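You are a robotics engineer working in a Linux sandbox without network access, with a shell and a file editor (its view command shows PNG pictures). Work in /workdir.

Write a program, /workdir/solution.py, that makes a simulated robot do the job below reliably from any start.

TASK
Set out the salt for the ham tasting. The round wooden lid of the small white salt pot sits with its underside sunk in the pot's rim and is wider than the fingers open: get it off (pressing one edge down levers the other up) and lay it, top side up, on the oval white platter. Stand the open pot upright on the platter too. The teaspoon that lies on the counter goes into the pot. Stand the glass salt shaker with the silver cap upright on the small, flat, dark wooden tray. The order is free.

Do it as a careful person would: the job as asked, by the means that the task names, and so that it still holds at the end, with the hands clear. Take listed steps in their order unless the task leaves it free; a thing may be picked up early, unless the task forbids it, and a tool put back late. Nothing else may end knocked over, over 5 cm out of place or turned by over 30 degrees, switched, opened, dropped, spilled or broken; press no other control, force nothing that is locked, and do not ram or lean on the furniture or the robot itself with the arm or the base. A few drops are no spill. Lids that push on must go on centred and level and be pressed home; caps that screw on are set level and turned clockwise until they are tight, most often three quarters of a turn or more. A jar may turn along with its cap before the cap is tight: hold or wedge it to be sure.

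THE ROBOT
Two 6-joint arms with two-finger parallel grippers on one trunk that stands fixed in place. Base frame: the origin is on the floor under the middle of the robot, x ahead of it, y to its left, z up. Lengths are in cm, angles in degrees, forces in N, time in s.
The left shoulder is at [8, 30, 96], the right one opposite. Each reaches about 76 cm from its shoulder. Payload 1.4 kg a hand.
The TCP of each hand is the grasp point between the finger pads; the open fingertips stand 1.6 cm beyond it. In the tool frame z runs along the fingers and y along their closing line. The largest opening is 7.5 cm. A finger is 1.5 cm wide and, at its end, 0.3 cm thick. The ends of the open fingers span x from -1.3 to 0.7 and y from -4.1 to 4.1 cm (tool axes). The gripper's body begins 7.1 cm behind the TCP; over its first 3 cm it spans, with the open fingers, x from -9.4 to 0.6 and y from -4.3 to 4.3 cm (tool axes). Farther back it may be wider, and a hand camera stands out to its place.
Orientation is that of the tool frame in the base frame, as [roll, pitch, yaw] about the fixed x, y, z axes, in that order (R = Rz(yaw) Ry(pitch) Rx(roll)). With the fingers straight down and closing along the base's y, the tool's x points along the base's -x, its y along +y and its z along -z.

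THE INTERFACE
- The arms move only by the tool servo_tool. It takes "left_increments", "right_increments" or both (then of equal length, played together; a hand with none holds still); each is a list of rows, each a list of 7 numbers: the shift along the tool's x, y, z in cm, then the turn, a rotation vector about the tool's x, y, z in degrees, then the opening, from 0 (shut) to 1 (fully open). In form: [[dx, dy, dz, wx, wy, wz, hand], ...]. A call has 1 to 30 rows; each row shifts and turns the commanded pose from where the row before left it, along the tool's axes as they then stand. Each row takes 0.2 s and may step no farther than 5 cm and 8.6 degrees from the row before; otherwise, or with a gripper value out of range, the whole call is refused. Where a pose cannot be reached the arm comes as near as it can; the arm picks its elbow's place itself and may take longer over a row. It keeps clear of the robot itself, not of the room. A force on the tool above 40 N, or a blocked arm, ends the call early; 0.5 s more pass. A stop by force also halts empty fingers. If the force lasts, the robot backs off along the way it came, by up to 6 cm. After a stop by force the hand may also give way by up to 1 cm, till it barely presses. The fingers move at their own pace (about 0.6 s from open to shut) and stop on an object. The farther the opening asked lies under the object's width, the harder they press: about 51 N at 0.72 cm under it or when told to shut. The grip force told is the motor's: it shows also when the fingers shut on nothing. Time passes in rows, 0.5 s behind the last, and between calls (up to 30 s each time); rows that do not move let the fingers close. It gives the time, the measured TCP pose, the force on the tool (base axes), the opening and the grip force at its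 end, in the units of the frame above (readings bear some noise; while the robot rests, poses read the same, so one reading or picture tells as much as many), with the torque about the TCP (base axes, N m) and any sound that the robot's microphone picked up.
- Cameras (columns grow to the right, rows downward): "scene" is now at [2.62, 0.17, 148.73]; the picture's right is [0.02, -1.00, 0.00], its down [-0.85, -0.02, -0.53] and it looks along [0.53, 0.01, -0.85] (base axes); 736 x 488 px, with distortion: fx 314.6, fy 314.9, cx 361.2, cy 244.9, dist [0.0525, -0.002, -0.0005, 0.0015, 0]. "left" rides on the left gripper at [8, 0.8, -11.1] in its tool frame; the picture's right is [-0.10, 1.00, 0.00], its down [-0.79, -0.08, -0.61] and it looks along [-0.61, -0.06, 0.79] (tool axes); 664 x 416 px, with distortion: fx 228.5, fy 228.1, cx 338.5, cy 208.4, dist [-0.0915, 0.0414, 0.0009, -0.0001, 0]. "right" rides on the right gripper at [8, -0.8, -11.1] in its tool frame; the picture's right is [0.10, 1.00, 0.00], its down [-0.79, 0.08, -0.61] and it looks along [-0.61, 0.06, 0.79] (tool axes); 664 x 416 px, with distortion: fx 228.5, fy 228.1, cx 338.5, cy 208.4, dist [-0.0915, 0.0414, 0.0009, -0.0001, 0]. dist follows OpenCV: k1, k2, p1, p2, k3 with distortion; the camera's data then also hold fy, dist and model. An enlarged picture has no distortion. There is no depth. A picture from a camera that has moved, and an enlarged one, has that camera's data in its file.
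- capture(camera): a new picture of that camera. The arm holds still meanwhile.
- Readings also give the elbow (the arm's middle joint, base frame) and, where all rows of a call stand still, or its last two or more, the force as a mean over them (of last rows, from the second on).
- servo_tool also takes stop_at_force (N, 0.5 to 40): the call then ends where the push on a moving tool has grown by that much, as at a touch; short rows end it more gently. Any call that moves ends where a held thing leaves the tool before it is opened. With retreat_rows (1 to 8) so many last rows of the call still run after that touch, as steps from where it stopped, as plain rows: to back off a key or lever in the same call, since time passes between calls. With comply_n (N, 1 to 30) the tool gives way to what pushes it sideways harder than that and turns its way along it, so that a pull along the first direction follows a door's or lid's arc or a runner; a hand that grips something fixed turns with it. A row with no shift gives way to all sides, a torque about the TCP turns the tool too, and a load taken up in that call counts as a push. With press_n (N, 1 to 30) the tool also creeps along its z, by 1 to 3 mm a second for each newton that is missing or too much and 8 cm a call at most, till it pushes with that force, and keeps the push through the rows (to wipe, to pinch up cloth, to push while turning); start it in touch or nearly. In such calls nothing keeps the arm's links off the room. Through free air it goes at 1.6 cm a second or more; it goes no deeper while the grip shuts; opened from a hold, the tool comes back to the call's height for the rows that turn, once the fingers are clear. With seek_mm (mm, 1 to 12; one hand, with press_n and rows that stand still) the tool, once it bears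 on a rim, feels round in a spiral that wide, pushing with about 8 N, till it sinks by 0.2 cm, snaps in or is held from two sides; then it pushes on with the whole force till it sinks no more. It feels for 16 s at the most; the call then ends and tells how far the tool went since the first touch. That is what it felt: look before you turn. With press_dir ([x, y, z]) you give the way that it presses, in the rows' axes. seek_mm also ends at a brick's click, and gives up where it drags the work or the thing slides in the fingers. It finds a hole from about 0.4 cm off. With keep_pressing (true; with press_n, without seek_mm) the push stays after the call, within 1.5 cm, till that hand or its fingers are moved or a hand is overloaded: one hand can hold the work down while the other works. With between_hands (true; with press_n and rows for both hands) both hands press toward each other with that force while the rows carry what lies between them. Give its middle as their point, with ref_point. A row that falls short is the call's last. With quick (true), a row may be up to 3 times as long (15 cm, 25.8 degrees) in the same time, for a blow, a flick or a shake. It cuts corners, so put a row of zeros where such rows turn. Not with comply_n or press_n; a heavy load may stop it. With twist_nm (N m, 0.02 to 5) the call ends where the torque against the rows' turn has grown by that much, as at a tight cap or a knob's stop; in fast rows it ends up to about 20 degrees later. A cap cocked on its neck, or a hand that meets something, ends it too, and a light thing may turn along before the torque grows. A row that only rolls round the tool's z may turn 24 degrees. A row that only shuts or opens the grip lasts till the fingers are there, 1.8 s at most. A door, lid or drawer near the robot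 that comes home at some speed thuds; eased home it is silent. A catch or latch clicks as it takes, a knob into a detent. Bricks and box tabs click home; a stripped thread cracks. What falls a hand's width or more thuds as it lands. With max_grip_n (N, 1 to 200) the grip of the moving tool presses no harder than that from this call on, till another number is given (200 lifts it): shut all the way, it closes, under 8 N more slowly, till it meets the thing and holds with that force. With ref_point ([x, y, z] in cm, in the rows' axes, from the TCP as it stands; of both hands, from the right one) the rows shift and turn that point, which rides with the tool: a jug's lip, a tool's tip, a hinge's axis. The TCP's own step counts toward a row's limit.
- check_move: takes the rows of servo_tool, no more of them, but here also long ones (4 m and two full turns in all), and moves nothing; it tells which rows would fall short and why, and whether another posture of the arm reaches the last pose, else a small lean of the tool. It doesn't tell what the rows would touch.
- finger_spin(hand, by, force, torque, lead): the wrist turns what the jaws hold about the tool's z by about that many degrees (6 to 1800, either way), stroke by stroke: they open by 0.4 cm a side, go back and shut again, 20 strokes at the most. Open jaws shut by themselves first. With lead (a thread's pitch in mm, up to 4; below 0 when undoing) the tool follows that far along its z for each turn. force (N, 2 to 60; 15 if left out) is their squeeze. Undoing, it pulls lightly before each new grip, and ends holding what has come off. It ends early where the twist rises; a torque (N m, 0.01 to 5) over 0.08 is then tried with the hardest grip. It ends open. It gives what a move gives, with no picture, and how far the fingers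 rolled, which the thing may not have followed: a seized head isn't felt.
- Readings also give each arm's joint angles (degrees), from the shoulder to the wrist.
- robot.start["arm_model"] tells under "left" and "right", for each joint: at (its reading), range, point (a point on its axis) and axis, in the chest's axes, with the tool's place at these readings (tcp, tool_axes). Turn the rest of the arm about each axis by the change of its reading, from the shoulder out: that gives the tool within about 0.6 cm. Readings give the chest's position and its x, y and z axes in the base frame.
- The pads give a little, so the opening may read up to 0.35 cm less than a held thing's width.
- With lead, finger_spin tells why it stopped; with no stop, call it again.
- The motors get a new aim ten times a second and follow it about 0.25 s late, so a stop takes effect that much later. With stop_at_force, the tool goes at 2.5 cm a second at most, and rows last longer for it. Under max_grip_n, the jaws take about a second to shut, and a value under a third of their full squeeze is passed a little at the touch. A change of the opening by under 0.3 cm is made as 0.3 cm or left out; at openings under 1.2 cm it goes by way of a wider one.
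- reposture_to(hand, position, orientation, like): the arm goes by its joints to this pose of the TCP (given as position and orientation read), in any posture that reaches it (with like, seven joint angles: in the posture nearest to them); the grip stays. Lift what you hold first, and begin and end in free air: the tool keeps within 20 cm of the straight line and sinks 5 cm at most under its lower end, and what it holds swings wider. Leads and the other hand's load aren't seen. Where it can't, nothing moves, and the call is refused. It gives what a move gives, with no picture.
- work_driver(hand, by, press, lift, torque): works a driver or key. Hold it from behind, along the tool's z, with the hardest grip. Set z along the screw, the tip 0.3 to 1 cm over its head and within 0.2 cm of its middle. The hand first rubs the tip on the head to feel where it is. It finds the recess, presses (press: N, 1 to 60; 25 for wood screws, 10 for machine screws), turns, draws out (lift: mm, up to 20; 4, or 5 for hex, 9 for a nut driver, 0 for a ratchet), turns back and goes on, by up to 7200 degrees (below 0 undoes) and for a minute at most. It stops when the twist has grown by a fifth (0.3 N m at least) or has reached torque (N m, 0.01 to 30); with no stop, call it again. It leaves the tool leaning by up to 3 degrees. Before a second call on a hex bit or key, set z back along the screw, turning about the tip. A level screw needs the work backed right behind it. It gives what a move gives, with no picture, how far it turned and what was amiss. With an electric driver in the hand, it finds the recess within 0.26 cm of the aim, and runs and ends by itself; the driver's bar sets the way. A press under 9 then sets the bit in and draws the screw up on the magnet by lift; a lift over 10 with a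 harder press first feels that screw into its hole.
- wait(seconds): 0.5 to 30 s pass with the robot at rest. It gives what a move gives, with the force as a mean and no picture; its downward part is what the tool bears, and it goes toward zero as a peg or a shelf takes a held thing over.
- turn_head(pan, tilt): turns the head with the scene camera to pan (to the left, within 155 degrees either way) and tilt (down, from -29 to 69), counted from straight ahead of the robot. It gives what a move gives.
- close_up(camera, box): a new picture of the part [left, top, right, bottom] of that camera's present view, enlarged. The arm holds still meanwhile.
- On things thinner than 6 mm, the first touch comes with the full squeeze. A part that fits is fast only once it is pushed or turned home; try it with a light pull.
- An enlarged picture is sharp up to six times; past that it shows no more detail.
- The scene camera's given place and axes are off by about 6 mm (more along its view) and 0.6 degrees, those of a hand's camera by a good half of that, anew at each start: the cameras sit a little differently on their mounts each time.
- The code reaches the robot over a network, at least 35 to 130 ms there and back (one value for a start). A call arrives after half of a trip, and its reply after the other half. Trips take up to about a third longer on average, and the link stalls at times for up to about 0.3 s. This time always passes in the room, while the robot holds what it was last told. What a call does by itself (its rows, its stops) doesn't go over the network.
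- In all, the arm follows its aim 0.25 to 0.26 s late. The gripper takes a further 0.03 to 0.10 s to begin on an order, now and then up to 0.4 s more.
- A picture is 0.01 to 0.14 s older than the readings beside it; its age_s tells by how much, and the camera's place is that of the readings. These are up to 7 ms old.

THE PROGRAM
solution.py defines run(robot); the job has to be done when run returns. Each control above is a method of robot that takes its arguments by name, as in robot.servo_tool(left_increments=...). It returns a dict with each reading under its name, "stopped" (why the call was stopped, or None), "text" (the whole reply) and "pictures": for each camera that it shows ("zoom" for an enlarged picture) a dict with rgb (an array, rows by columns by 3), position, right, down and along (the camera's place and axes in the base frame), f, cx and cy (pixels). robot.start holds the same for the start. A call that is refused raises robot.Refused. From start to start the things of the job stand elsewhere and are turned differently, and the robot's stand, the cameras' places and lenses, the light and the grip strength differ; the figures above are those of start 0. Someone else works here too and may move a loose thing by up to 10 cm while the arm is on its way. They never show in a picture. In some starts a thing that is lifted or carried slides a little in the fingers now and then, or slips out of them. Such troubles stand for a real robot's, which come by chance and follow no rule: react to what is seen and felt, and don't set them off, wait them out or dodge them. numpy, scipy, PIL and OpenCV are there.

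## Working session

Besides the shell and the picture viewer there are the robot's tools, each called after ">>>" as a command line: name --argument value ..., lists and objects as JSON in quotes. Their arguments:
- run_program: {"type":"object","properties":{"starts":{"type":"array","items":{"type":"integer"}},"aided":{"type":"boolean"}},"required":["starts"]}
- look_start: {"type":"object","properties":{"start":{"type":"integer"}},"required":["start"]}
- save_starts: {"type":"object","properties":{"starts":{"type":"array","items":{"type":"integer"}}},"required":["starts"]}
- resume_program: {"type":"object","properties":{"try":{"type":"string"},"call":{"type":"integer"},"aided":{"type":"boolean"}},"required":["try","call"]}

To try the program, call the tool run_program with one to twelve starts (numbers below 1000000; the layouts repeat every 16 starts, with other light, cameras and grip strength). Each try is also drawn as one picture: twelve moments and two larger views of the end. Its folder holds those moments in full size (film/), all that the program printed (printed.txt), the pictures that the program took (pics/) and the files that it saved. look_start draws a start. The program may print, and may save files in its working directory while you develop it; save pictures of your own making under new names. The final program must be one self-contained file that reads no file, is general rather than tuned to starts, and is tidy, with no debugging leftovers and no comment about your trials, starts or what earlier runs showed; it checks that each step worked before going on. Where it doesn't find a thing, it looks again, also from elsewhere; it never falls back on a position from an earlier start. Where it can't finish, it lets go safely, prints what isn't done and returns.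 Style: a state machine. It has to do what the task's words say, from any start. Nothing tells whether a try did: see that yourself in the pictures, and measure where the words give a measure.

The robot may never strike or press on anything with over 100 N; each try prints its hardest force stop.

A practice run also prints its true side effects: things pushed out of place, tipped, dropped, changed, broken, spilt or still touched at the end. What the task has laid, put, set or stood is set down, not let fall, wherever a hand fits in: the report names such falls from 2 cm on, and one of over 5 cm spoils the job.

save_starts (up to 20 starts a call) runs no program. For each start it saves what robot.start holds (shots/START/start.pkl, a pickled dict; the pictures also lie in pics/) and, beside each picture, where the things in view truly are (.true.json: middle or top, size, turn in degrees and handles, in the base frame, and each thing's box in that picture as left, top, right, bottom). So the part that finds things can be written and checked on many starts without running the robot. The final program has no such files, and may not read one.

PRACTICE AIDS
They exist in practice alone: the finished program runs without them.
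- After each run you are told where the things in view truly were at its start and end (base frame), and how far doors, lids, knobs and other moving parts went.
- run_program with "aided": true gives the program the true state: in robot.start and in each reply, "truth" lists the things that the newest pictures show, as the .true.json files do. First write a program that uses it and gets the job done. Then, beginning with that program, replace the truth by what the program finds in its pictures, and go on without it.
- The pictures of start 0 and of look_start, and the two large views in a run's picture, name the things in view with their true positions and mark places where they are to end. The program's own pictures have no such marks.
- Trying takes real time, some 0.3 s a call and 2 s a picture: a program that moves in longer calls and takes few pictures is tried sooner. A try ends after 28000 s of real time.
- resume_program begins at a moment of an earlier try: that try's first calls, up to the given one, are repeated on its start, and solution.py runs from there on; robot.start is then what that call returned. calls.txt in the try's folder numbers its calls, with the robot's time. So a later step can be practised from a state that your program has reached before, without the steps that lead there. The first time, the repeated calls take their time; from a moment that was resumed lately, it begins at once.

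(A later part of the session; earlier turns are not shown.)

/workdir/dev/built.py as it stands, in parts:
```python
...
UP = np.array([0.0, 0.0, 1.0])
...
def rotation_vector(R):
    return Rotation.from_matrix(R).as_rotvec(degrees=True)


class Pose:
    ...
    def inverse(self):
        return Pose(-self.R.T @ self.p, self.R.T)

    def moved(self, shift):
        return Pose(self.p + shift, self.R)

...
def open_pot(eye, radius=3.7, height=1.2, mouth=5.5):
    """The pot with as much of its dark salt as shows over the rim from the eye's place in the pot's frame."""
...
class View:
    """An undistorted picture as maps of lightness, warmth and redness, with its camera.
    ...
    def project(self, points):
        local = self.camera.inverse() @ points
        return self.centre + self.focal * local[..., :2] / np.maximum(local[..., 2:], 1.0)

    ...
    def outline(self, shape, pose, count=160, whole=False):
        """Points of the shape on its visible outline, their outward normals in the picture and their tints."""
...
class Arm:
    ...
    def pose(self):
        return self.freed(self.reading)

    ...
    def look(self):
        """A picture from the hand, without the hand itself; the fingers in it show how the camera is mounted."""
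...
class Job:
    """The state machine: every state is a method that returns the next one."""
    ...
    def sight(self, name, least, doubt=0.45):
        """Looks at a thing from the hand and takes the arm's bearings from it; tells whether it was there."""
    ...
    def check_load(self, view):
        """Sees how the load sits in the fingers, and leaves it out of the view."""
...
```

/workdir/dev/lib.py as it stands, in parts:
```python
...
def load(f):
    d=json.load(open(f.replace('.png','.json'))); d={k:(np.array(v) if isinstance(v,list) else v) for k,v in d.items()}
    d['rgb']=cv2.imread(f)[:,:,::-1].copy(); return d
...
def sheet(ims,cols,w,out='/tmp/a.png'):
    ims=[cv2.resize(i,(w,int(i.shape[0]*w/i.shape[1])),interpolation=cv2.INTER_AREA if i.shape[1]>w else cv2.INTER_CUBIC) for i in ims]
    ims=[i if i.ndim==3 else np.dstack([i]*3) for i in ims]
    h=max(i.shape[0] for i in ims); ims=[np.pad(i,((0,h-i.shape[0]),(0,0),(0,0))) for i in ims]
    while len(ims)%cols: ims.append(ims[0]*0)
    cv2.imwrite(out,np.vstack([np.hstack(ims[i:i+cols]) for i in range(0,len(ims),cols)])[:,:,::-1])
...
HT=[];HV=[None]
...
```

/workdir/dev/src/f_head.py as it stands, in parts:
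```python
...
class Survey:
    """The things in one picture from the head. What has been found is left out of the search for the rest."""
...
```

View /workdir/dev/ends_046.png

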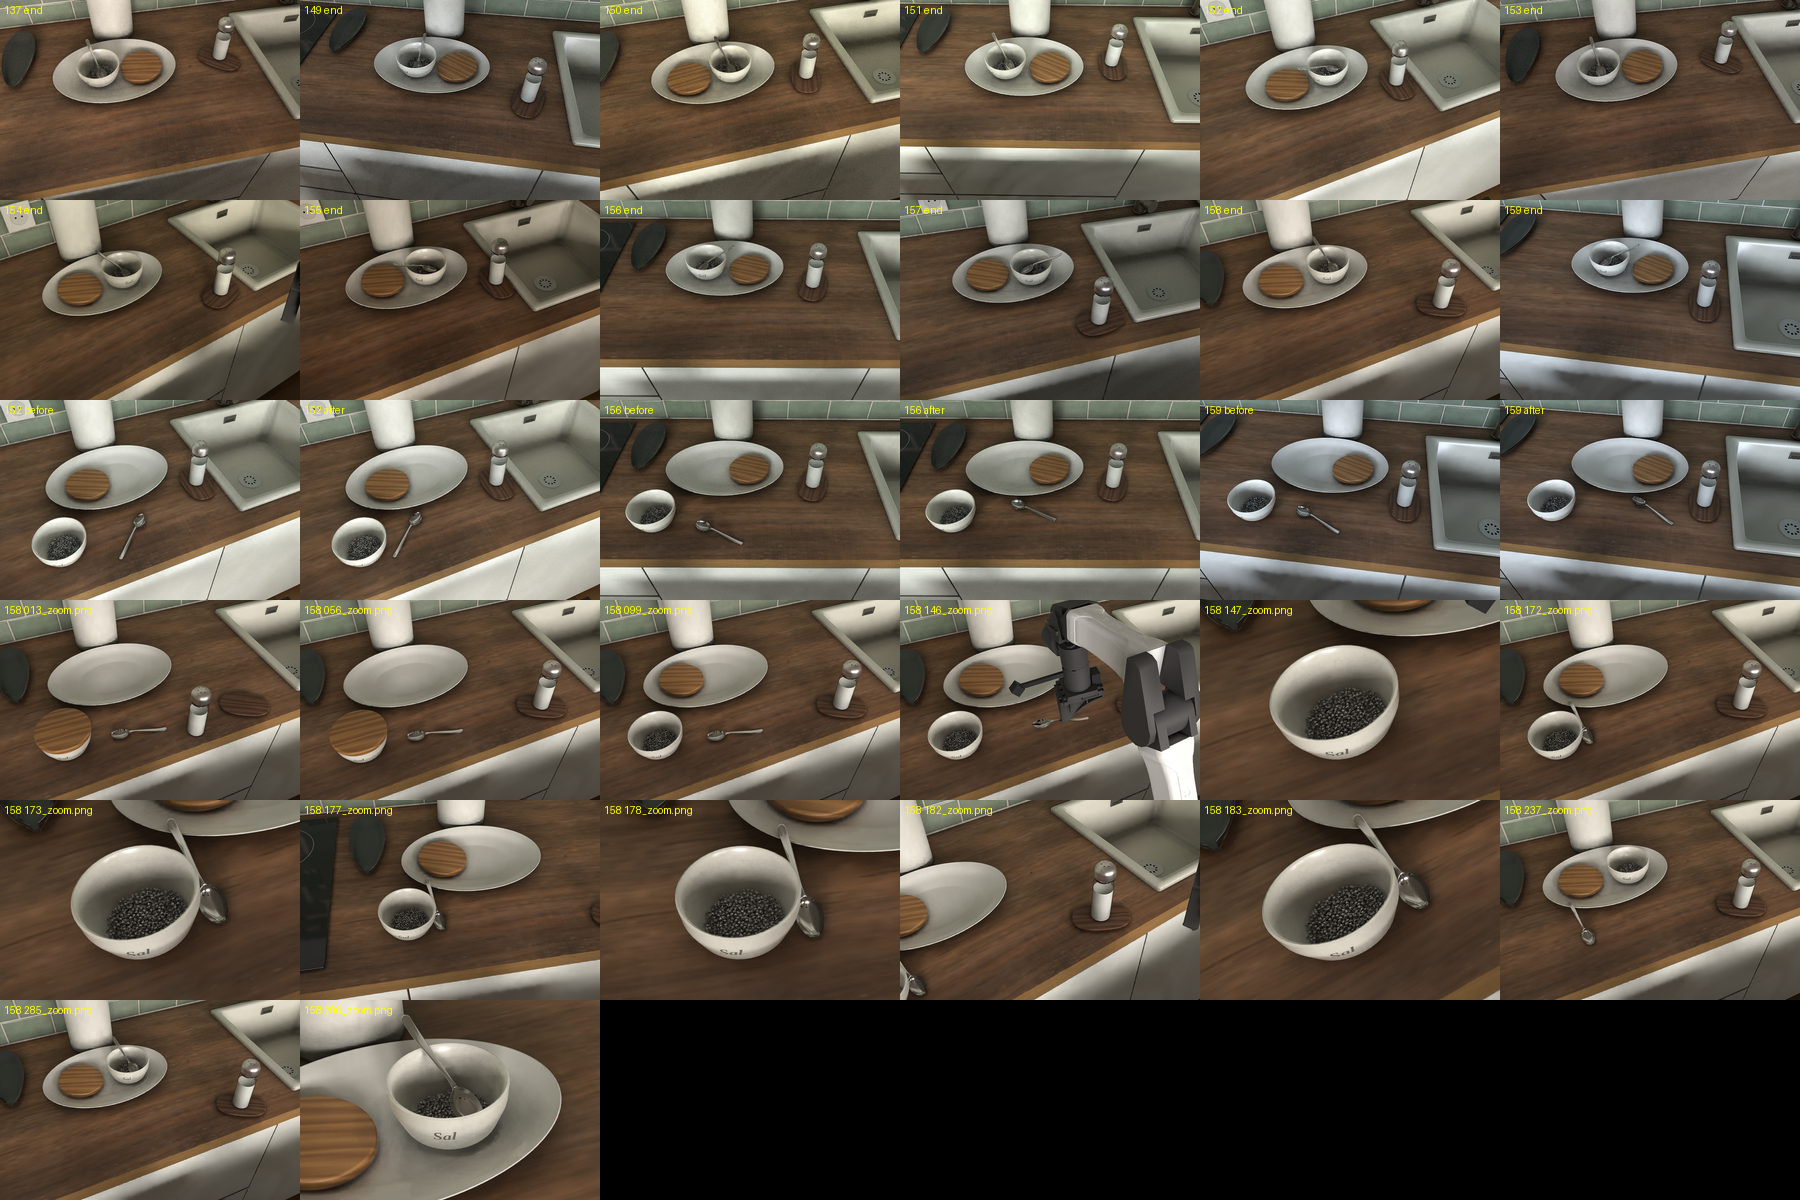

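```bash
cd /workdir/dev; cat > /tmp/m.py <<'E'
import sys; sys.path.insert(0,'/workdir/dev')
from lib import *
P='/workdir/runs/046_start158/pics/'
mid=np.array([69.5-12,-18-8,90]); b={}
for n in ('099','146','172'):
    HT.clear(); S=Survey(View(load(P+n+'_zoom.png'),85),mid,b); b=S.things
    print(n,{k:v.p.round(1).tolist() for k,v in b.items() if k in('pot','platter','spoon')},[(h[0],round(float(h[3]),2)) for h in HT])
    if n=='099': pot=b['pot']
ims=[]
for n in ('136','158','274'):
    v=View(load(P+n+'_right.png')); print(n,v.camera.p)
    if n!='274':
        sh=open_pot(v.camera.p-pot.p); im=np.clip(255*(v.rgb/255)**.7,0,255).astype(np.uint8)
        for q in v.project(pot@v.outline(sh,pot,120)[0]): cv2.circle(im,(int(q[0]),int(q[1])),1,(0,255,0),-1)
        ims.append(im)
sheet(ims,2,664)
E
python /tmp/m.py; sed -n 112,150p ../runs/046_start158/calls.txt | tr '\n' ';'
```

```text
099 {'pot': [52.9, -0.4, 90.0], 'spoon': [49.2, -17.9, 90.0], 'platter': [71.0, -17.8, 90.0]} [('platter', 0.88), ('shaker', 0.95), ('pot', 0.47), ('pot', 0.79), ('lid', 0.96), ('spoon', 0.95), ('tray', 0.83)]
146 {'pot': [52.9, -0.5, 90.0], 'platter': [71.0, -18.0, 90.0]} [('platter', 0.79), ('shaker', 0.38), ('pot', 0.42), ('pot', 0.79), ('lid', 0.89), ('spoon', 0.8), ('shaker', 0.43), ('tray', 0.37)]
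172 {'pot': [52.9, -0.4, 90.0], 'platter': [71.0, -17.8, 90.0]} [('platter', 0.86), ('shaker', 0.96), ('pot', 0.41), ('pot', 0.75), ('lid', 0.97), ('spoon', 0.83), ('tray', 0.87)]
136 [ 35.76 -10.51 103.24]
158 [ 35.67 -10.57 103.17]
274 [ 54.05 -25.46 101.58]
112 179.9 s servo_tool;113 180.0 s capture;114 182.4 s servo_tool;115 184.0 s servo_tool;116 185.6 s servo_tool;117 187.2 s servo_tool;118 188.6 s servo_tool;119 190.0 s servo_tool;120 191.4 s servo_tool;121 192.8 s servo_tool;122 192.9 s close_up;123 208.5 s close_up;124 211.9 s servo_tool;125 213.5 s servo_tool;126 215.1 s servo_tool;127 216.7 s servo_tool;128 218.1 s servo_tool;129 219.5 s servo_tool;130 220.9 s servo_tool;131 222.3 s servo_tool;132 222.3 s capture;133 224.5 s servo_tool;134 225.3 s servo_tool;135 226.1 s servo_tool;136 226.8 s servo_tool;137 228.0 s servo_tool;138 228.8 s servo_tool;139 230.0 s servo_tool;140 231.2 s servo_tool;141 232.4 s servo_tool;142 234.6 s servo_tool;143 237.0 s servo_tool;144 243.1 s servo_tool;145 243.2 s close_up;146 250.2 s close_up;147 252.1 s turn_head;148 252.2 s capture;149 252.3 s close_up;150 267.8 s close_up;
```

View /tmp/a.png

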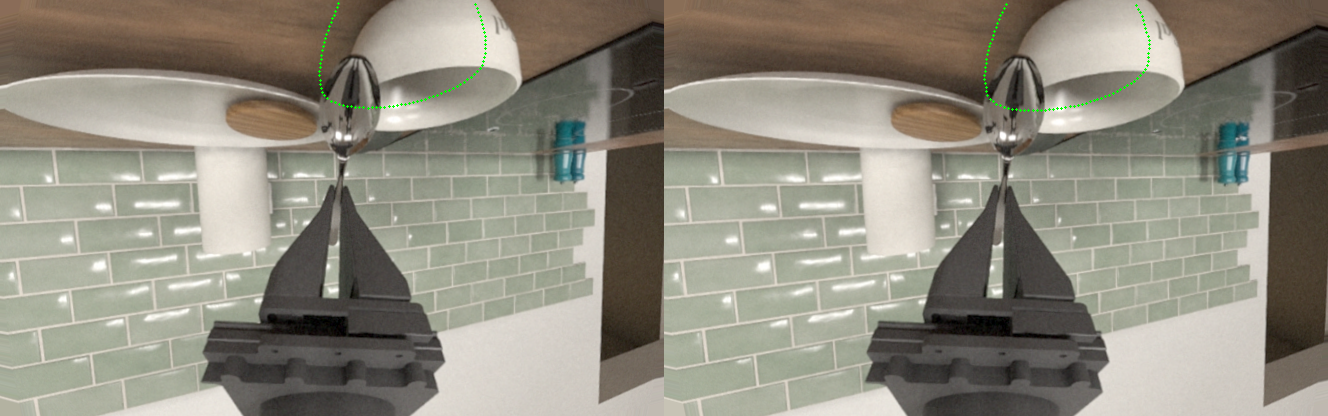

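```bash
cd /workdir/dev; cat > /tmp/m2.py <<'E'
import sys; sys.path.insert(0,'/workdir/dev')
from lib import *
P='/workdir/runs/046_start158/pics/'
st=pickle.load(open('/workdir/shots/0/start.pkl','rb'))
class Fake:
    start=st
    def capture(s,camera): return {'pictures':{camera:s.pic}}
r=Fake(); job=Job(r); arm=job.arm=job.arms['right']
mount=arm.reading.inverse()@View(st['pictures']['right']).camera
def at(n,gap):
    r.pic=load(P+n+'_right.png'); arm.reading=View(r.pic).camera@mount.inverse(); arm.gap=arm.opening=gap
job.things=Survey(View(load(P+'099_zoom.png'),85),np.array([57.5,-26,90]),{}).things
import lib
ims=[]
def tr(tag,name,view,shape,seen,share,known,job):
    print(tag,name,'%.2f'%share,seen.p-known.p,rotation_vector(seen.R@known.R.T).round())
    if name=='pot':
        im=np.clip(255*(view.rgb/255)**.7,0,255).astype(np.uint8)
        for q in view.project(seen@view.outline(shape,seen,120)[0]): cv2.circle(im,(int(q[0]),int(q[1])),1,(0,255,0),-1)
        ims.append(im[:220,230:600])
lib.trace=tr
for n in('008','016','019'): at(n,7.5); arm.look()
at('102',3); job.sight('spoon',.5,1.0); at('105',3); job.sight('spoon',.5,.35); print('offset',arm.offset,rotation_vector(arm.skew))
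job.holding=job.task='spoon'; at('125',.6); job.held=arm.pose.inverse()@job.things['spoon'].moved(1.8*UP); job.check_load(arm.look())
o,k=arm.offset,arm.skew
for n in('136','158'):
    for doubt in(.45,.7,1.0):
        arm.offset,arm.skew=o,k; at(n,.6); print(n,doubt); job.sight('pot',.52,doubt)
sheet(ims,3,370)
E
python /tmp/m2.py | grep -v held
```

```text
sight spoon 0.85 [-2.91 -5.68  0.99] [-9.  5.  2.]
sight spoon 0.69 [-0.8  -1.96  0.44] [-3.  1. -1.]
offset [-3.04 -6.23  0.78] [  3.53 -12.65  -0.29]
136 0.45
sight pot 0.24 [-0.97  0.54 -1.09] [1. 2. 1.]
136 0.7
sight pot 0.25 [ 1.99 -0.14  2.8 ] [ 1. -6. -1.]
136 1.0
sight pot 0.32 [3.41 2.4  3.15] [ 5. -6.  0.]
158 0.45
sight pot 0.26 [ 2.16 -1.47  0.89] [-1. -3. -2.]
158 0.7
sight pot 0.28 [2.81 0.58 2.56] [ 3. -5. -1.]
158 1.0
sight pot 0.29 [3.89 1.37 2.3 ] [ 1. -6.  0.]
```

View /tmp/a.png

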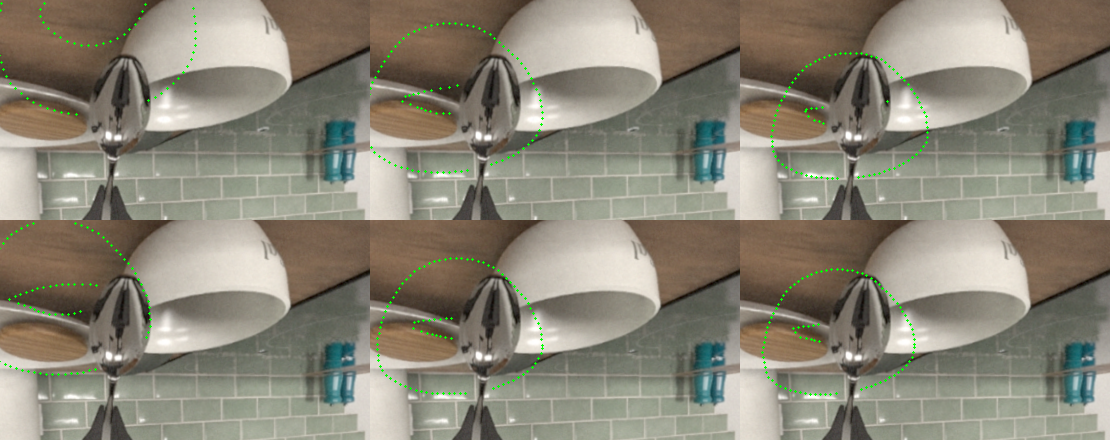

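```bash
cd /workdir/dev; cmp ../solution.py solution_046.py && echo same; wc -l src/*.py ../solution.py; cat src/g_job.py
```

```text
same
    94 src/a_geometry.py
    69 src/b2_shapes.py
   121 src/b_arm.py
   179 src/c_view.py
   188 src/d_hand.py
   264 src/e_plan.py
   165 src/f_head.py
   325 src/g_job.py
  1404 ../solution.py
  2809 total
# ---------------------------------------------------------------- the job

SNUGLY = [0.4, 0.2, 0.4, 3, 5, 3]
GRIP_WIDTHS = {"shaker": (3.6, 5.0), "lid": (0.8, 2.2), "spoon": (0.08, 1.3), "pot": (0.2, 1.8)}
SLIDES = {"shaker": 4.5, "pot": 1.5}  # how far these can slide down and still be held
TRIES = 8


class Job:
    """The state machine: every state is a method that returns the next one."""

    def __init__(self, robot):
        self.robot = robot
        self.arms = {hand: Arm(robot, hand) for hand in SIDE}
        self.head = Head(robot)
        self.things = {}
        self.tries = dict.fromkeys(GRIP_WIDTHS, 0)
        self.opening = FULL_GAP
        self.task = self.arm = self.plan = self.holding = self.held = self.home = None

    def run(self):
        fallbacks = {self.raise_hands: self.survey, self.put_back: self.set_down, self.set_down: self.withdraw,
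                     self.withdraw: self.park, self.park: self.survey, self.survey: self.report}
        state = self.raise_hands
        while state:
            try:
                state = state()
            except (Setback, self.robot.Refused) as trouble:
                print(f"{state.__name__}: {trouble}")
                trace("setback", self.task, None, None, None, 0, None, self)
                state = fallbacks.get(state, self.put_back)

    # ------------------------------------------------------------ shared moves

    def shape(self, name, eye):
        if name == "pot":
            return CLOSED_POT if lid_on_pot(self.things) else open_pot(eye)
        return {"lid": LID, "shaker": SHAKER, "spoon": STEEL_SPOON if self.holding else SPOON, "tray": TRAY,
                "platter": PLATTER}[name]

    def posts(self, *without):
        return posts_of(self.things, self.holding, *without)

    def sight(self, name, least, doubt=0.45):
        """Looks at a thing from the hand and takes the arm's bearings from it; tells whether it was there."""
        view, known = self.arm.look(), self.things[name]
        if self.holding:
            self.check_load(view)
        if name == "tray":
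            view.keep_wood(known @ oval(17, 12, 0))
        shape = self.shape(name, known.inverse() @ view.camera.p)
        seen, share = view.find_known(shape, known, doubt)
        trace("sight", name, view, shape, seen, share, known, self)
        if share >= least:
            self.arm.align(seen, known)
        return share >= least

    def approach(self, name, least, opening, stages):
        """Brings the empty hand up to a thing by stages, with a look before each."""
        self.opening = opening
        self.arm.travel(stages[0], self.posts(), opening)
        for index, stage in enumerate(stages[1:]):
            if not self.sight(name, least, 0.35 if index else 1.0):
                raise Setback(f"the {name} is not where it was seen")
            self.arm.go(stage, within=0.15)

    def take(self, pose=None):
        """Shuts the fingers on the thing, which has this pose, and lifts it."""
        self.arm.grip(0)
        self.holding, self.held = self.task, self.arm.pose.inverse() @ (pose or self.things[self.task])
        if self.task == "lid":
            self.held.p[1] = -0.8 * np.sign(self.held.R[1, 2])
        self.home = self.arm.reading @ self.held
        self.check_grip()
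        self.arm.bear([self.arm.here.moved(2 * UP)], 0.6)
        self.check_load(self.arm.look())

    def take_off_counter(self, grasp):
        """Feels for the counter with the fingertips and takes the thing from just above it."""
        self.arm.lower(grasp, 1.8, 0.7)
        self.arm.shift(0.5 * UP)
        self.take()

    def check_grip(self):
        narrowest, widest = GRIP_WIDTHS[self.holding]
        if not narrowest < self.arm.gap < widest:
            raise Setback(f"the {self.holding} is not in the fingers")

    def load(self):
        """The shape of what the hand holds, in the tool frame."""
        return [(self.held @ points, tint) for points, tint in self.shape(self.holding, np.zeros(3))]

    def check_load(self, view):
        """Sees how the load sits in the fingers, and leaves it out of the view."""
        self.check_grip()
        camera, view.camera = view.camera, self.arm.pose.inverse() @ view.camera
        slid, share = view.fit(self.load(), ORIGIN, SNUGLY)
        if share < 0.85 and self.holding in SLIDES:
            slides = [Pose(-drop * self.arm.pose.R[2], rotation(turn)) for turn in lattice((5, 15, 5), 5)
                      for drop in np.arange(0, SLIDES[self.holding] + 1, 1.5)]
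            other, better = view.find(self.load(), slides, (0.9, 0, 0.9), SNUGLY, 6, 0.3)
            if better > share + 0.08:
                slid, share = other, better
        trace("held", self.holding, view, self.load(), slid, share, ORIGIN, self)
        if share > 0.58:
            self.held = slid @ self.held
        view.hide(self.load(), ORIGIN)
        view.camera = camera

    def steady(self):
        """Whether the load still sits in the fingers as it did."""
        before = self.held
        self.check_grip()
        if self.holding in SLIDES:
            self.check_load(self.arm.look())
        distance, angle = before.apart(self.held)
        return distance < 1.0 and angle < 10

    def carry(self, goal, above=0.0):
        """Carries the load until the hand is above the pose that the goal gives; plans anew when the load slides."""
        for _ in range(TRIES):
            points = np.vstack([points[::3] for points, _ in self.load()])
            if self.arm.carry(goal().moved(above * UP), self.posts(), points, self.holding == "pot", self.steady):
                return
        raise Setback(f"the {self.holding} keeps sliding")

    def at_home(self):
        """The hand's pose with which the load is where it was taken."""
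        return self.arm.freed(self.home @ self.held.inverse())

    def bring_to(self, name, least, lookout):
        """Carries the load to where the hand sees the thing that is to take it; finds that anew if it has moved."""
        self.carry(lookout)
        if not self.sight(name, least):
            self.carry(self.at_home, 3.0)
            found = self.head.survey(self.things, [name])
            if name not in found:
                raise Setback(f"the {name} is not to be seen")
            self.things[name] = found[name]
            self.carry(lookout)
            self.sight(name, least)

    def standing_on(self, spot, planned):
        """The hand's pose, near the planned one, with which the load stands upright on the spot."""
        hand = self.arm.hand
        R = spin(2, outward(hand, spot) - outward(hand, (planned @ self.held).p)) @ planned.R
        axis = np.cross(R @ self.held.R[:, 2], UP)
        for share in (1, 0.7, 0.4, 0):
            righted = rotation(share * np.degrees(axis)) @ R
            pose = Pose(spot - righted @ self.held.p, righted)
            if ease(hand, [pose, pose.moved(5 * UP)], self.arm.gap, self.posts("tray", "spoon")) > 0.15:
                break
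        return pose

    def let_go(self):
        self.arm.grip(self.opening)
        if self.holding:
            self.things[self.holding], self.holding = self.arm.pose @ self.held, None

    # ------------------------------------------------------------ states

    def raise_hands(self):
        for hand, arm in self.arms.items():
            clear = [min(arm.aim.p[0], 28) - 2, arm.aim.p[1], COUNTER + 18]
            arm.follow([Pose(clear, tool(outward(hand, arm.aim.p) / 2, 60))], 3, 6)
            arm.park([])
            arm.look()
        return self.survey

    def park(self):
        self.arm.park(self.posts())
        return self.survey

    def survey(self):
        """Looks over the counter and picks the next thing to do; what keeps failing is tried later and differently."""
        self.things = self.head.survey(self.things)
        trace("survey", None, None, None, None, 0, None, self)
        steps = {"shaker": (plan_shaker, self.take_shaker), "lid": (plan_lid, self.take_lid),
                 "spoon": (plan_spoon, self.take_spoon), "pot": (plan_pot, self.take_pot)}
        if toppled(self.things.get("shaker", ORIGIN)):
            steps["shaker"] = plan_righting, self.take_toppled_shaker
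        for name in sorted(undone(self.things), key=lambda name: self.tries[name] // 3):
            if self.tries[name] < TRIES and ready_for(name, self.things):
                planner, state = steps[name]
                self.plan = planner(self.things, max(0, self.tries[name] - 1))[1]
                if self.plan:
                    self.task, self.arm = name, self.arms[self.plan[0]]
                    self.tries[name] += 1
                    return state
        return self.report

    def report(self):
        left = undone(self.things).values()
        print("Not done: " + "; ".join(left) if left else "The salt is set out.")

    def take_shaker(self):
        grasp = self.plan[1]
        self.approach("shaker", 0.52, FULL_GAP, [grasp.backed(9), grasp.backed(4), grasp])
        self.take()
        return self.stand_shaker

    def stand_shaker(self):
        def place():
            return self.standing_on(self.things["tray"].p + TRAY_TOP * UP, self.plan[2])

        self.bring_to("tray", 0.6, lambda: place().moved(2.2 * UP - 4 * level(bearing(place().R[:, 2]))))
        if not self.arm.lower(place(), 1.8):
            raise Setback("nothing bears the shaker")
        self.arm.shift(0.4 * UP)
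        return self.withdraw

    def take_toppled_shaker(self):
        grasp = self.plan[1]
        stages = [grasp.backed(6).moved(3 * UP), grasp.moved(4.5 * UP), grasp.moved(2.6 * UP)]
        self.approach("shaker", 0.52, FULL_GAP, stages)
        self.take_off_counter(grasp)
        return self.right_shaker

    def right_shaker(self):
        def place():
            return self.plan[2] @ self.held.inverse()

        self.carry(place, 2.6)
        if not self.arm.lower(place(), 2.5):
            raise Setback("nothing bears the shaker")
        self.arm.shift(0.4 * UP)
        return self.withdraw

    def take_lid(self):
        """Slides the lower fingertip up the pot's wall, levers the lid's near edge up and grips it."""
        _, roll, heading, _, _ = self.plan
        foot, ahead = self.things["pot"].p, level(heading)

        def at(radius, height, pitch=HOOK_PITCH, gap=LID_GAP):
            return lid_pose(foot, heading, pitch, roll, radius, height, gap)

        self.approach("pot", 0.66, LID_GAP, [at(11, 7), at(8.2, 5.2), at(7.0, 4.9)])
        self.arm.follow([at(5.5, 4.9)], 0.4)
        self.arm.follow([at(5.5, 7.3)], 0.25)
        self.arm.follow([at(2.6, 7.3)], 0.35)
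        self.arm.follow([at(2.6, 7.6, LID_PITCH)], 0.35, 2.5)
        self.take(Pose(foot + 0.6 * ahead + 7.3 * UP, spin(2, heading) @ spin(1, LID_PITCH)))
        return self.lay_lid

    def lay_lid(self):
        """Sets the lid's far edge down, then eases the near one down the withdrawing finger."""
        _, roll, _, heading, end = self.plan

        def spot():
            return platter_spot(self.things["platter"], end, LID_OFF_MIDDLE)

        def place():
            R = tool(heading, LID_PITCH, roll)
            return Pose(spot() + 1.7 * UP - R @ self.held.p, R)

        self.bring_to("platter", 0.55, lambda: place().moved(4 * UP - 5 * level(heading)))
        self.arm.lower(place(), 0.5, within=0.4)
        self.arm.grip(LID_GAP)
        self.holding, middle = None, spot()
        way_out = (30, 4.4, 1.0), (LEAVE_PITCH, 5.4, 0.4), (LEAVE_PITCH, 7.6, 1.0), (LEAVE_PITCH, 12, 7)
        for pitch, radius, height in way_out:
            self.arm.follow([lid_pose(middle, heading, pitch, roll, radius, height)], 0.4 if radius < 10 else 1.0, 2.5)
        self.things["lid"] = Pose(middle)
        return self.park

    def take_spoon(self):
        _, grasp, _, gap = self.plan
        self.approach("spoon", 0.5, gap, [grasp.backed(6), grasp.moved(2.8 * UP), grasp.moved(2.6 * UP)])
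        self.take_off_counter(grasp)
        return self.dip_spoon

    def dip_spoon(self):
        dip = self.plan[2]

        def place():
            return spoon_dipped(self.things["pot"].p, *dip) @ self.held.inverse()

        self.bring_to("pot", 0.52, lambda: place().moved(6 * UP + 3 * level(dip[0])))
        self.arm.lower(place(), 0.6, 0.4)
        return self.withdraw

    def take_pot(self):
        grasp = self.plan[1]
        stages = [grasp.backed(9).moved(UP), grasp.backed(6).moved(2 * UP), grasp.moved(4.6 * UP)]
        self.approach("pot", 0.62, POT_GAP, stages)
        self.arm.go(grasp.moved(2.2 * UP), 0.7, 0.3)
        self.arm.go(grasp, 0.5, 0.3)
        self.take()
        return self.stand_pot

    def stand_pot(self):
        def place():
            return self.standing_on(pot_spot(self.things), self.plan[2])

        self.bring_to("platter", 0.55, lambda: place().moved(5 * UP - 8 * level(bearing(place().R[:, 2]))))
        self.carry(place, 2.6)
        if not self.arm.lower(place(), 2.0, 1.3, 0.7):
            raise Setback("nothing bears the pot")
        return self.withdraw

    def put_back(self):
        """After a setback, returns a thing that is still held to where it was taken."""
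        if not self.holding or self.arm.gap < GRIP_WIDTHS[self.holding][0]:
            return self.withdraw
        self.carry(self.at_home, 2.6)
        self.arm.lower(self.at_home(), 1.5)
        return self.withdraw

    def set_down(self):
        """Lowers a thing that cannot be put back until something bears it."""
        if self.arm.gap > GRIP_WIDTHS[self.holding][0]:
            self.arm.lower(self.arm.here.moved(-2.6 * UP), 15)
        return self.withdraw

    def withdraw(self):
        """Opens the fingers and takes them off the thing."""
        self.let_go()
        ahead = self.arm.aim.R[:, 2]
        clear = self.arm.aim.moved({"lid": -5 * level(bearing(ahead)), "pot": 4.6 * UP}.get(self.task, -3 * ahead))
        self.arm.follow([clear, clear.backed(6 if self.task == "shaker" else 4)], 1.0)
        return self.park


def run(robot):
    Job(robot).run()
```

```bash
cd /workdir/dev; cat src/b_arm.py src/d_hand.py; cat /tmp/m2.py; cat build.py
```

```text
# ---------------------------------------------------------------- the arms

SIDE = {"left": 1, "right": -1}
FULL_GAP = 7.5
TIP = 1.5
UPPER_ARM, FOREARM, FOREARM_KINK, WRIST_LINK = 26.4, 25.22, 13.76, 7.4
REACH_MARGIN = 0.6
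WRIST_IN_TOOL = np.array([-4.4, 0.0, -16.63])
TOOL_AHEAD = np.array([[0.0, 0.0, 1.0], [0.0, 1.0, 0.0], [-1.0, 0.0, 0.0]])
# Joints: swing, shoulder, elbow, wrist pitch, wrist yaw, wrist roll.
JOINT_LOW = np.array([-100.0, -80.0, 14.0, -88.0, -88.0, -118.0])
JOINT_HIGH = np.array([100.0, 118.0, 175.0, 88.0, 88.0, 118.0])
# Balls (x, y, z, radius) in the tool frame that cover a finger and the rest of the hand.
FINGER_BALLS = np.array([[-0.3, 0.1, 0.7, 0.8], [-0.7, 0.2, -1.5, 1.2], [-1.2, 0.3, -4.0, 1.6],
                         [-4.5, 0.3, -5.3, 1.6], [0.0, 1.0, -5.8, 1.4], [-7.8, 0.8, -6.5, 1.3]])
HAND_BALLS = np.array([[x, y, -8.7, 2.1] for x in (-1.2, -4.4, -7.6) for y in (-2.5, 2.5)]
                      + [[-4.4, 0, -12.5, 3.4], [-4.4, 0, -16.6, 4.0],
                         [2.0, 0, -11.8, 1.0], [5.0, 0, -11.8, 1.0], [8.3, 0, -11.8, 2.0]])


def tool(heading, pitch, roll=0.0):
    """Tool axes for fingers that point along the heading and down by the pitch.

    With no roll they close sideways and the camera is under them.
    """
    return spin(2, heading) @ spin(1, pitch) @ spin(0, roll) @ TOOL_AHEAD


def shoulder(hand):
    return np.array([6.0, 30.0 * SIDE[hand], 96.0])


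def joints_at(hand, pose):
    """The joint angles for a tool pose, and the reach in cm that is left over."""
    wrist = pose @ WRIST_IN_TOOL - shoulder(hand)
    swing = bearing(wrist)
    R = spin(2, -swing) @ pose.R
    pitch = math.atan2(-R[2, 2], R[0, 2])
    yaw = math.degrees(math.asin(np.clip(R[1, 2], -1, 1)))
    roll = math.degrees(math.atan2(R[1, 0], R[1, 1]))
    out = math.hypot(wrist[0], wrist[1]) - 2 - WRIST_LINK * math.cos(pitch)
    up = wrist[2] + WRIST_LINK * math.sin(pitch)
    span = math.hypot(out, up)
    bend = math.acos(np.clip((span ** 2 - UPPER_ARM ** 2 - FOREARM ** 2) / (2 * UPPER_ARM * FOREARM), -1, 1))
    lean = math.atan2(out, up) - math.atan2(FOREARM * math.sin(bend), UPPER_ARM + FOREARM * math.cos(bend))
    lean, elbow = math.degrees(lean), math.degrees(bend) + FOREARM_KINK
    q = np.array([swing, lean, elbow, math.degrees(pitch) - lean - elbow + 90, yaw, roll])
    return q, UPPER_ARM + FOREARM - REACH_MARGIN - span


def arm_points(hand, q):
    """Elbow, end of the forearm and middle of the wrist."""
    angles = np.radians([q[1], q[1] + q[2] - FOREARM_KINK, q[1] + q[2] + q[3]])
    lengths = np.array([UPPER_ARM, FOREARM, WRIST_LINK])
    out, up = 2 + np.cumsum(lengths * np.sin(angles)), np.cumsum(lengths * np.cos(angles))
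    return shoulder(hand) + np.outer(out, level(q[0])) + np.outer(up, UP)


def pose_at(hand, q):
    R = spin(2, q[0]) @ spin(1, q[1] + q[2] + q[3] - 90) @ spin(2, q[4]) @ spin(0, q[5]) @ TOOL_AHEAD
    return Pose(arm_points(hand, q)[2] - R @ WRIST_IN_TOOL, R)


def joint_room(hand, pose):
    """Degrees left to the nearest joint stop; negative where the pose is out of reach."""
    q, spare = joints_at(hand, pose)
    return min(np.min(q - JOINT_LOW), np.min(JOINT_HIGH - q), 4 * spare)


def outward(hand, point):
    return bearing(point - shoulder(hand))


def within_reach(hand, pose):
    """The pose with its tool turned no more than the arm needs to get there."""
    if joint_room(hand, pose) > 1:
        return pose
    roll = np.clip(joints_at(hand, pose)[0][5], -100, 100)
    easy = Pose(pose.p, tool(outward(hand, pose.p), 20, roll))
    turned_poses = (pose.toward(easy, share) for share in np.arange(0.02, 1, 0.02))
    return next((other for other in turned_poses if joint_room(hand, other) > 1), pose)


def balls_at(hand, pose, gap):
    """Centres and radii of balls that cover the arm; the fingers' come first."""
    finger = FINGER_BALLS + [0, gap / 2, 0, 0]
    local = np.vstack([finger, finger * [1, -1, 1, 1], HAND_BALLS])
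    elbow, forearm_end, wrist = arm_points(hand, joints_at(hand, pose)[0])
    links = np.vstack([(wrist + forearm_end) / 2, np.linspace(forearm_end, elbow, 7),
                       np.linspace(elbow, shoulder(hand), 6)[1:-1]])
    return np.vstack([pose @ local[:, :3], links]), np.r_[local[:, 3], np.full(len(links), 4.2)]


def room_around(centres, radii, posts):
    """The least distance from balls to posts (x, y, radius, top)."""
    if not len(posts):
        return np.inf
    posts = np.asarray(posts)[:, None]
    beside = np.linalg.norm(centres[:, :2] - posts[..., :2], axis=-1) - posts[..., 2]
    above = centres[:, 2] - posts[..., 3]
    return np.min(np.hypot(np.maximum(beside, 0), np.maximum(above, 0)) - radii)


def clearance(hand, pose, gap, posts, touching=False, fingers=True):
    """The least distance from the arm to the counter and the posts. Touching fingers may come near the counter."""
    centres, radii = balls_at(hand, pose, gap)
    first = 2 * len(FINGER_BALLS)
    low = (centres[:, 2] - radii)[first if touching or not fingers else 0:]
    part = slice(0 if fingers else first, None)
    return min(np.min(low) - COUNTER, room_around(centres[part], radii[part], posts))


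def joint_path(hand, postures):
    """Tool poses along straight lines in joint space, without the first."""
    out = []
    for a, b in zip(postures, postures[1:]):
        n = math.ceil(np.max(np.abs(b - a) * [1.6, 1.6, 1.2, 1, 1, 0.8]) / 5)
        out += [pose_at(hand, a + (b - a) * (i + 1) / n) for i in range(n)]
    return out


# ---------------------------------------------------------------- moving and looking with one arm

MOST_LAG, STRETCH = 4.5, 9.0


class Setback(Exception):
    """A step did not go as planned."""


class Arm:
    """One arm with its camera.

    The soft joints trail the command and their readings are off by up to a few centimetres. The hand's camera
    measures that offset against a known thing; `pose` and `aim` are the reading and the command freed of it.
    """

    def __init__(self, robot, hand):
        self.robot, self.hand = robot, hand
        self.offset, self.skew, self.droop, self.mounts = np.zeros(3), np.eye(3), 0.0, []
        self.read(robot.start)
        self.command, self.opening = self.reading, self.gap

    def read(self, reply):
        axes = Rotation.from_euler("xyz", reply[self.hand + "_orientation"], degrees=True).as_matrix()
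        self.reading = Pose(reply[self.hand + "_position"], axes)
        self.gap = reply[self.hand + "_finger_gap"]

    def as_read(self, pose):
        return Pose(pose.p + self.offset, pose.R @ self.skew)

    def freed(self, pose):
        return Pose(pose.p - self.offset, pose.R @ self.skew.T)

    @property
    def pose(self):
        return self.freed(self.reading)

    @property
    def aim(self):
        return self.freed(self.command)

    @property
    def here(self):
        """Where the hand is, turned as it is aimed."""
        return Pose(self.pose.p, self.aim.R)

    def follow(self, poses, step=1.5, turn=4.0):
        """Moves the aim through the poses."""
        path = between([self.command] + [within_reach(self.hand, self.as_read(pose)) for pose in poses], step, turn)
        path = [self.command] + between([self.command] + [within_reach(self.hand, pose) for pose in path], 4.9, 8.4)
        rows = [[*map(float, a.R.T @ (b.p - a.p)), *map(float, rotation_vector(a.R.T @ b.R)),
                 float(np.clip(self.opening / FULL_GAP, 0, 1))] for a, b in zip(path, path[1:])]
        for first in range(0, len(rows), 30):
            reply = self.robot.servo_tool(**{self.hand + "_increments": rows[first:first + 30]})
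            self.read(reply)
            self.command = path[min(first + 30, len(rows))]
            trouble = reply["stopped"] or next((key for key in reply if "out of reach" in key), None)
            if trouble:
                self.command = self.reading
                raise Setback(f"the {self.hand} arm stopped: {trouble}")

    def shift(self, offset, step=1.0):
        self.follow([self.aim.moved(offset)], step)

    def settle(self, pose, within=0.2, tries=3):
        """Makes up for sag and friction until the hand is at the pose."""
        for _ in range(tries):
            miss = pose.p - self.pose.p
            aim = Pose(self.aim.p + miss, pose.R)
            if np.linalg.norm(miss) < within or np.linalg.norm(aim.p - pose.p) > MOST_LAG:
                break
            self.follow([aim])

    def go(self, pose, step=1.0, within=0.2):
        near = np.linalg.norm(pose.p - self.pose.p) < 1.0
        self.follow([Pose(self.aim.p, pose.R) if near else pose.moved(self.droop * UP)], step)
        self.settle(pose, within)

    def bear(self, poses, step, steady=lambda: True):
        """Takes a load through the poses by short stretches, and aims the higher the more the hand droops.

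        Gives up, and tells so, where the load is not steady after a stretch.
        """
        path = between([self.here] + poses, step, 3 * step)
        for stretch in np.array_split(path, math.ceil(len(path) * step / STRETCH)):
            for _ in range(3):
                self.follow([pose.moved(self.droop * UP) for pose in stretch], 1.1 * step, 3.3 * step)
                short, stretch = stretch[-1].p[2] - self.pose.p[2], stretch[-1:]
                if short < 0.5 or self.droop >= MOST_LAG:
                    break
                self.droop = min(self.droop + short, MOST_LAG)
            if not steady():
                return False
        return True

    def lower(self, pose, beyond, give=0.6, within=0.25):
        """Lowers the hand onto the pose, or up to so far beyond; tells whether something has borne it."""
        self.go(pose.moved(2.6 * UP), within=within)
        self.follow([Pose(self.aim.p - 1.5 * UP, pose.R)], 0.5)
        self.shift((pose.p - self.pose.p) * [1, 1, 0] - 0.2 * UP)
        free = self.pose.p[2] - self.aim.p[2]
        while self.pose.p[2] > pose.p[2] - beyond:
            self.shift(-0.4 * UP, 0.2)
            lag = self.pose.p[2] - self.aim.p[2]
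            if lag > free + give:
                return True
            free = min(free, lag)
        return False

    def grip(self, opening):
        """Opens or shuts the fingers and waits for them; their gap, not the arm, tells how that went."""
        self.opening, self.droop = opening, 0.0
        with contextlib.suppress(Setback):
            self.follow([self.aim] * 7)

    def travel(self, goal, posts, opening=FULL_GAP):
        """Takes the empty hand to the goal, over whatever stands in between."""
        self.offset, self.skew = np.zeros(3), np.eye(3)
        start, end = (joints_at(self.hand, pose)[0] for pose in (self.aim, within_reach(self.hand, goal)))
        paths = []
        for lifts in sorted(itertools.product((0, 10, 22, 38), repeat=2), key=sum):
            over = [np.maximum(q - [0, lift, 0, 0, 0, 0], JOINT_LOW + 4) for q, lift in zip((start, end), lifts)]
            path = joint_path(self.hand, [start, *over, end]) or [goal]
            room = np.array([clearance(self.hand, pose, FULL_GAP, posts) for pose in [self.aim] + path])
            index = np.arange(len(room))
            wanted = np.minimum(4.5, np.minimum(room[0] + 0.4 * index, room[-1] + 0.4 * index[::-1]) - 0.3)
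            paths.append((np.min(room - wanted), path))
            if paths[-1][0] >= 0:
                break
        self.opening = opening
        self.follow(max(paths, key=lambda entry: entry[0])[1], 4.5, 8.0)

    def carry(self, goal, posts, load, heavy, steady):
        """Takes the load (points in the tool frame) to the goal, no higher than what stands in between asks.

        Tells whether it has got there with the load steady.
        """
        def room(pose):
            points = pose @ load
            return min(clearance(self.hand, pose, self.gap, posts) + allowance + sag, points[:, 2].min() - COUNTER,
                       room_around(points, 0.0, posts))

        start, ways = self.here, []
        step, sag = (1.0, 0.9) if heavy else (1.8, 0.0)
        allowance = np.clip(1.9 - min(clearance(self.hand, pose, self.gap, posts) for pose in (start, goal)), 0, 1.2)
        for height in min(start.p[2], goal.p[2]) + np.arange(0, 20, 0.5):
            ends = [within_reach(self.hand, pose.moved(max(0.0, height - pose.p[2]) * UP)) for pose in (start, goal)]
            if ways and min(joint_room(self.hand, pose) for pose in ends) < 1:
                break
            path = joint_path(self.hand, [joints_at(self.hand, pose)[0] for pose in ends])
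            ways.append((min(room(pose) for pose in ends + path), ends[0], path))
            if ways[-1][0] > 1.7 + sag:
                break
        spare, raised, path = max(ways, key=lambda way: way[0] - 0.01 * way[1].p[2])
        if spare < 0.3:
            raise Setback(f"the {self.hand} arm has no free way for its load")
        if raised.p[2] > start.p[2] + 0.3 and not self.bear([raised], 0.6, steady):
            return False
        if not self.bear(path + [goal], step, steady):
            return False
        self.settle(goal, 0.7)
        return True

    def park(self, posts):
        """Folds the arm away to its side, out of the head's view of the counter."""
        self.travel(pose_at(self.hand, np.array([55.0 * SIDE[self.hand], -38, 112, 60, 0, 0])), posts)

    def look(self):
        """A picture from the hand, without the hand itself; the fingers in it show how the camera is mounted."""
        view = View(self.robot.capture(camera=self.hand)["pictures"][self.hand])
        view.camera = self.reading.inverse() @ view.camera
        view.hide(PALM, ORIGIN)
        if len(self.mounts) < 5 and self.gap > 3.5 and self.opening > 3.5:
            seen, share = view.find(fingers(self.gap), [ORIGIN], (1, 1, 1), [0.4, 0.4, 0.4, 0, 0, 0], 1)
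            if share > 0.75:
                self.mounts.append(seen.p)
        if self.mounts:
            view.camera = view.camera.moved(-np.median(self.mounts, 0))
        view.hide(fingers(self.gap), ORIGIN)
        view.camera = self.pose @ view.camera
        return view

    def align(self, seen, known):
        """Learns the readings' offset from a thing with a known pose and where the hand's camera has seen it."""
        truly = known @ seen.inverse() @ self.pose
        self.offset, self.skew = self.reading.p - truly.p, truly.R.T @ self.reading.R


import sys; sys.path.insert(0,'/workdir/dev')
from lib import *
P='/workdir/runs/046_start158/pics/'
st=pickle.load(open('/workdir/shots/0/start.pkl','rb'))
class Fake:
    start=st
    def capture(s,camera): return {'pictures':{camera:s.pic}}
r=Fake(); job=Job(r); arm=job.arm=job.arms['right']
mount=arm.reading.inverse()@View(st['pictures']['right']).camera
def at(n,gap):
    r.pic=load(P+n+'_right.png'); arm.reading=View(r.pic).camera@mount.inverse(); arm.gap=arm.opening=gap
job.things=Survey(View(load(P+'099_zoom.png'),85),np.array([57.5,-26,90]),{}).things
import lib
ims=[]
def tr(tag,name,view,shape,seen,share,known,job):
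    print(tag,name,'%.2f'%share,seen.p-known.p,rotation_vector(seen.R@known.R.T).round())
    if name=='pot':
        im=np.clip(255*(view.rgb/255)**.7,0,255).astype(np.uint8)
        for q in view.project(seen@view.outline(shape,seen,120)[0]): cv2.circle(im,(int(q[0]),int(q[1])),1,(0,255,0),-1)
        ims.append(im[:220,230:600])
lib.trace=tr
for n in('008','016','019'): at(n,7.5); arm.look()
at('102',3); job.sight('spoon',.5,1.0); at('105',3); job.sight('spoon',.5,.35); print('offset',arm.offset,rotation_vector(arm.skew))
job.holding=job.task='spoon'; at('125',.6); job.held=arm.pose.inverse()@job.things['spoon'].moved(1.8*UP); job.check_load(arm.look())
o,k=arm.offset,arm.skew
for n in('136','158'):
    for doubt in(.45,.7,1.0):
        arm.offset,arm.skew=o,k; at(n,.6); print(n,doubt); job.sight('pot',.52,doubt)
sheet(ims,3,370)
import glob,re,sys
HEAD='''"""Sets out the salt: the shaker onto the tray, the lid and the open pot onto the platter, the spoon into the pot.

The head camera finds the things by fitting their outlines. Before each grasp and each setting down, the hand's
camera measures the arm against the thing itself. After every step the counter is surveyed anew, and the next
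state is chosen from what is seen there.
"""
'''
text=''.join(open(f).read() for f in sorted(glob.glob('/workdir/dev/src/*.py')))
text=''.join(l for l in text.splitlines(True) if not re.match(r'\s*trace(_head)?\(',l))
open('/workdir/solution.py','w').write(HEAD+text)
open('/workdir/dev/built.py','w').write(HEAD+text)
print(len(text.splitlines()),'lines; longest',max(map(len,text.splitlines())))
```

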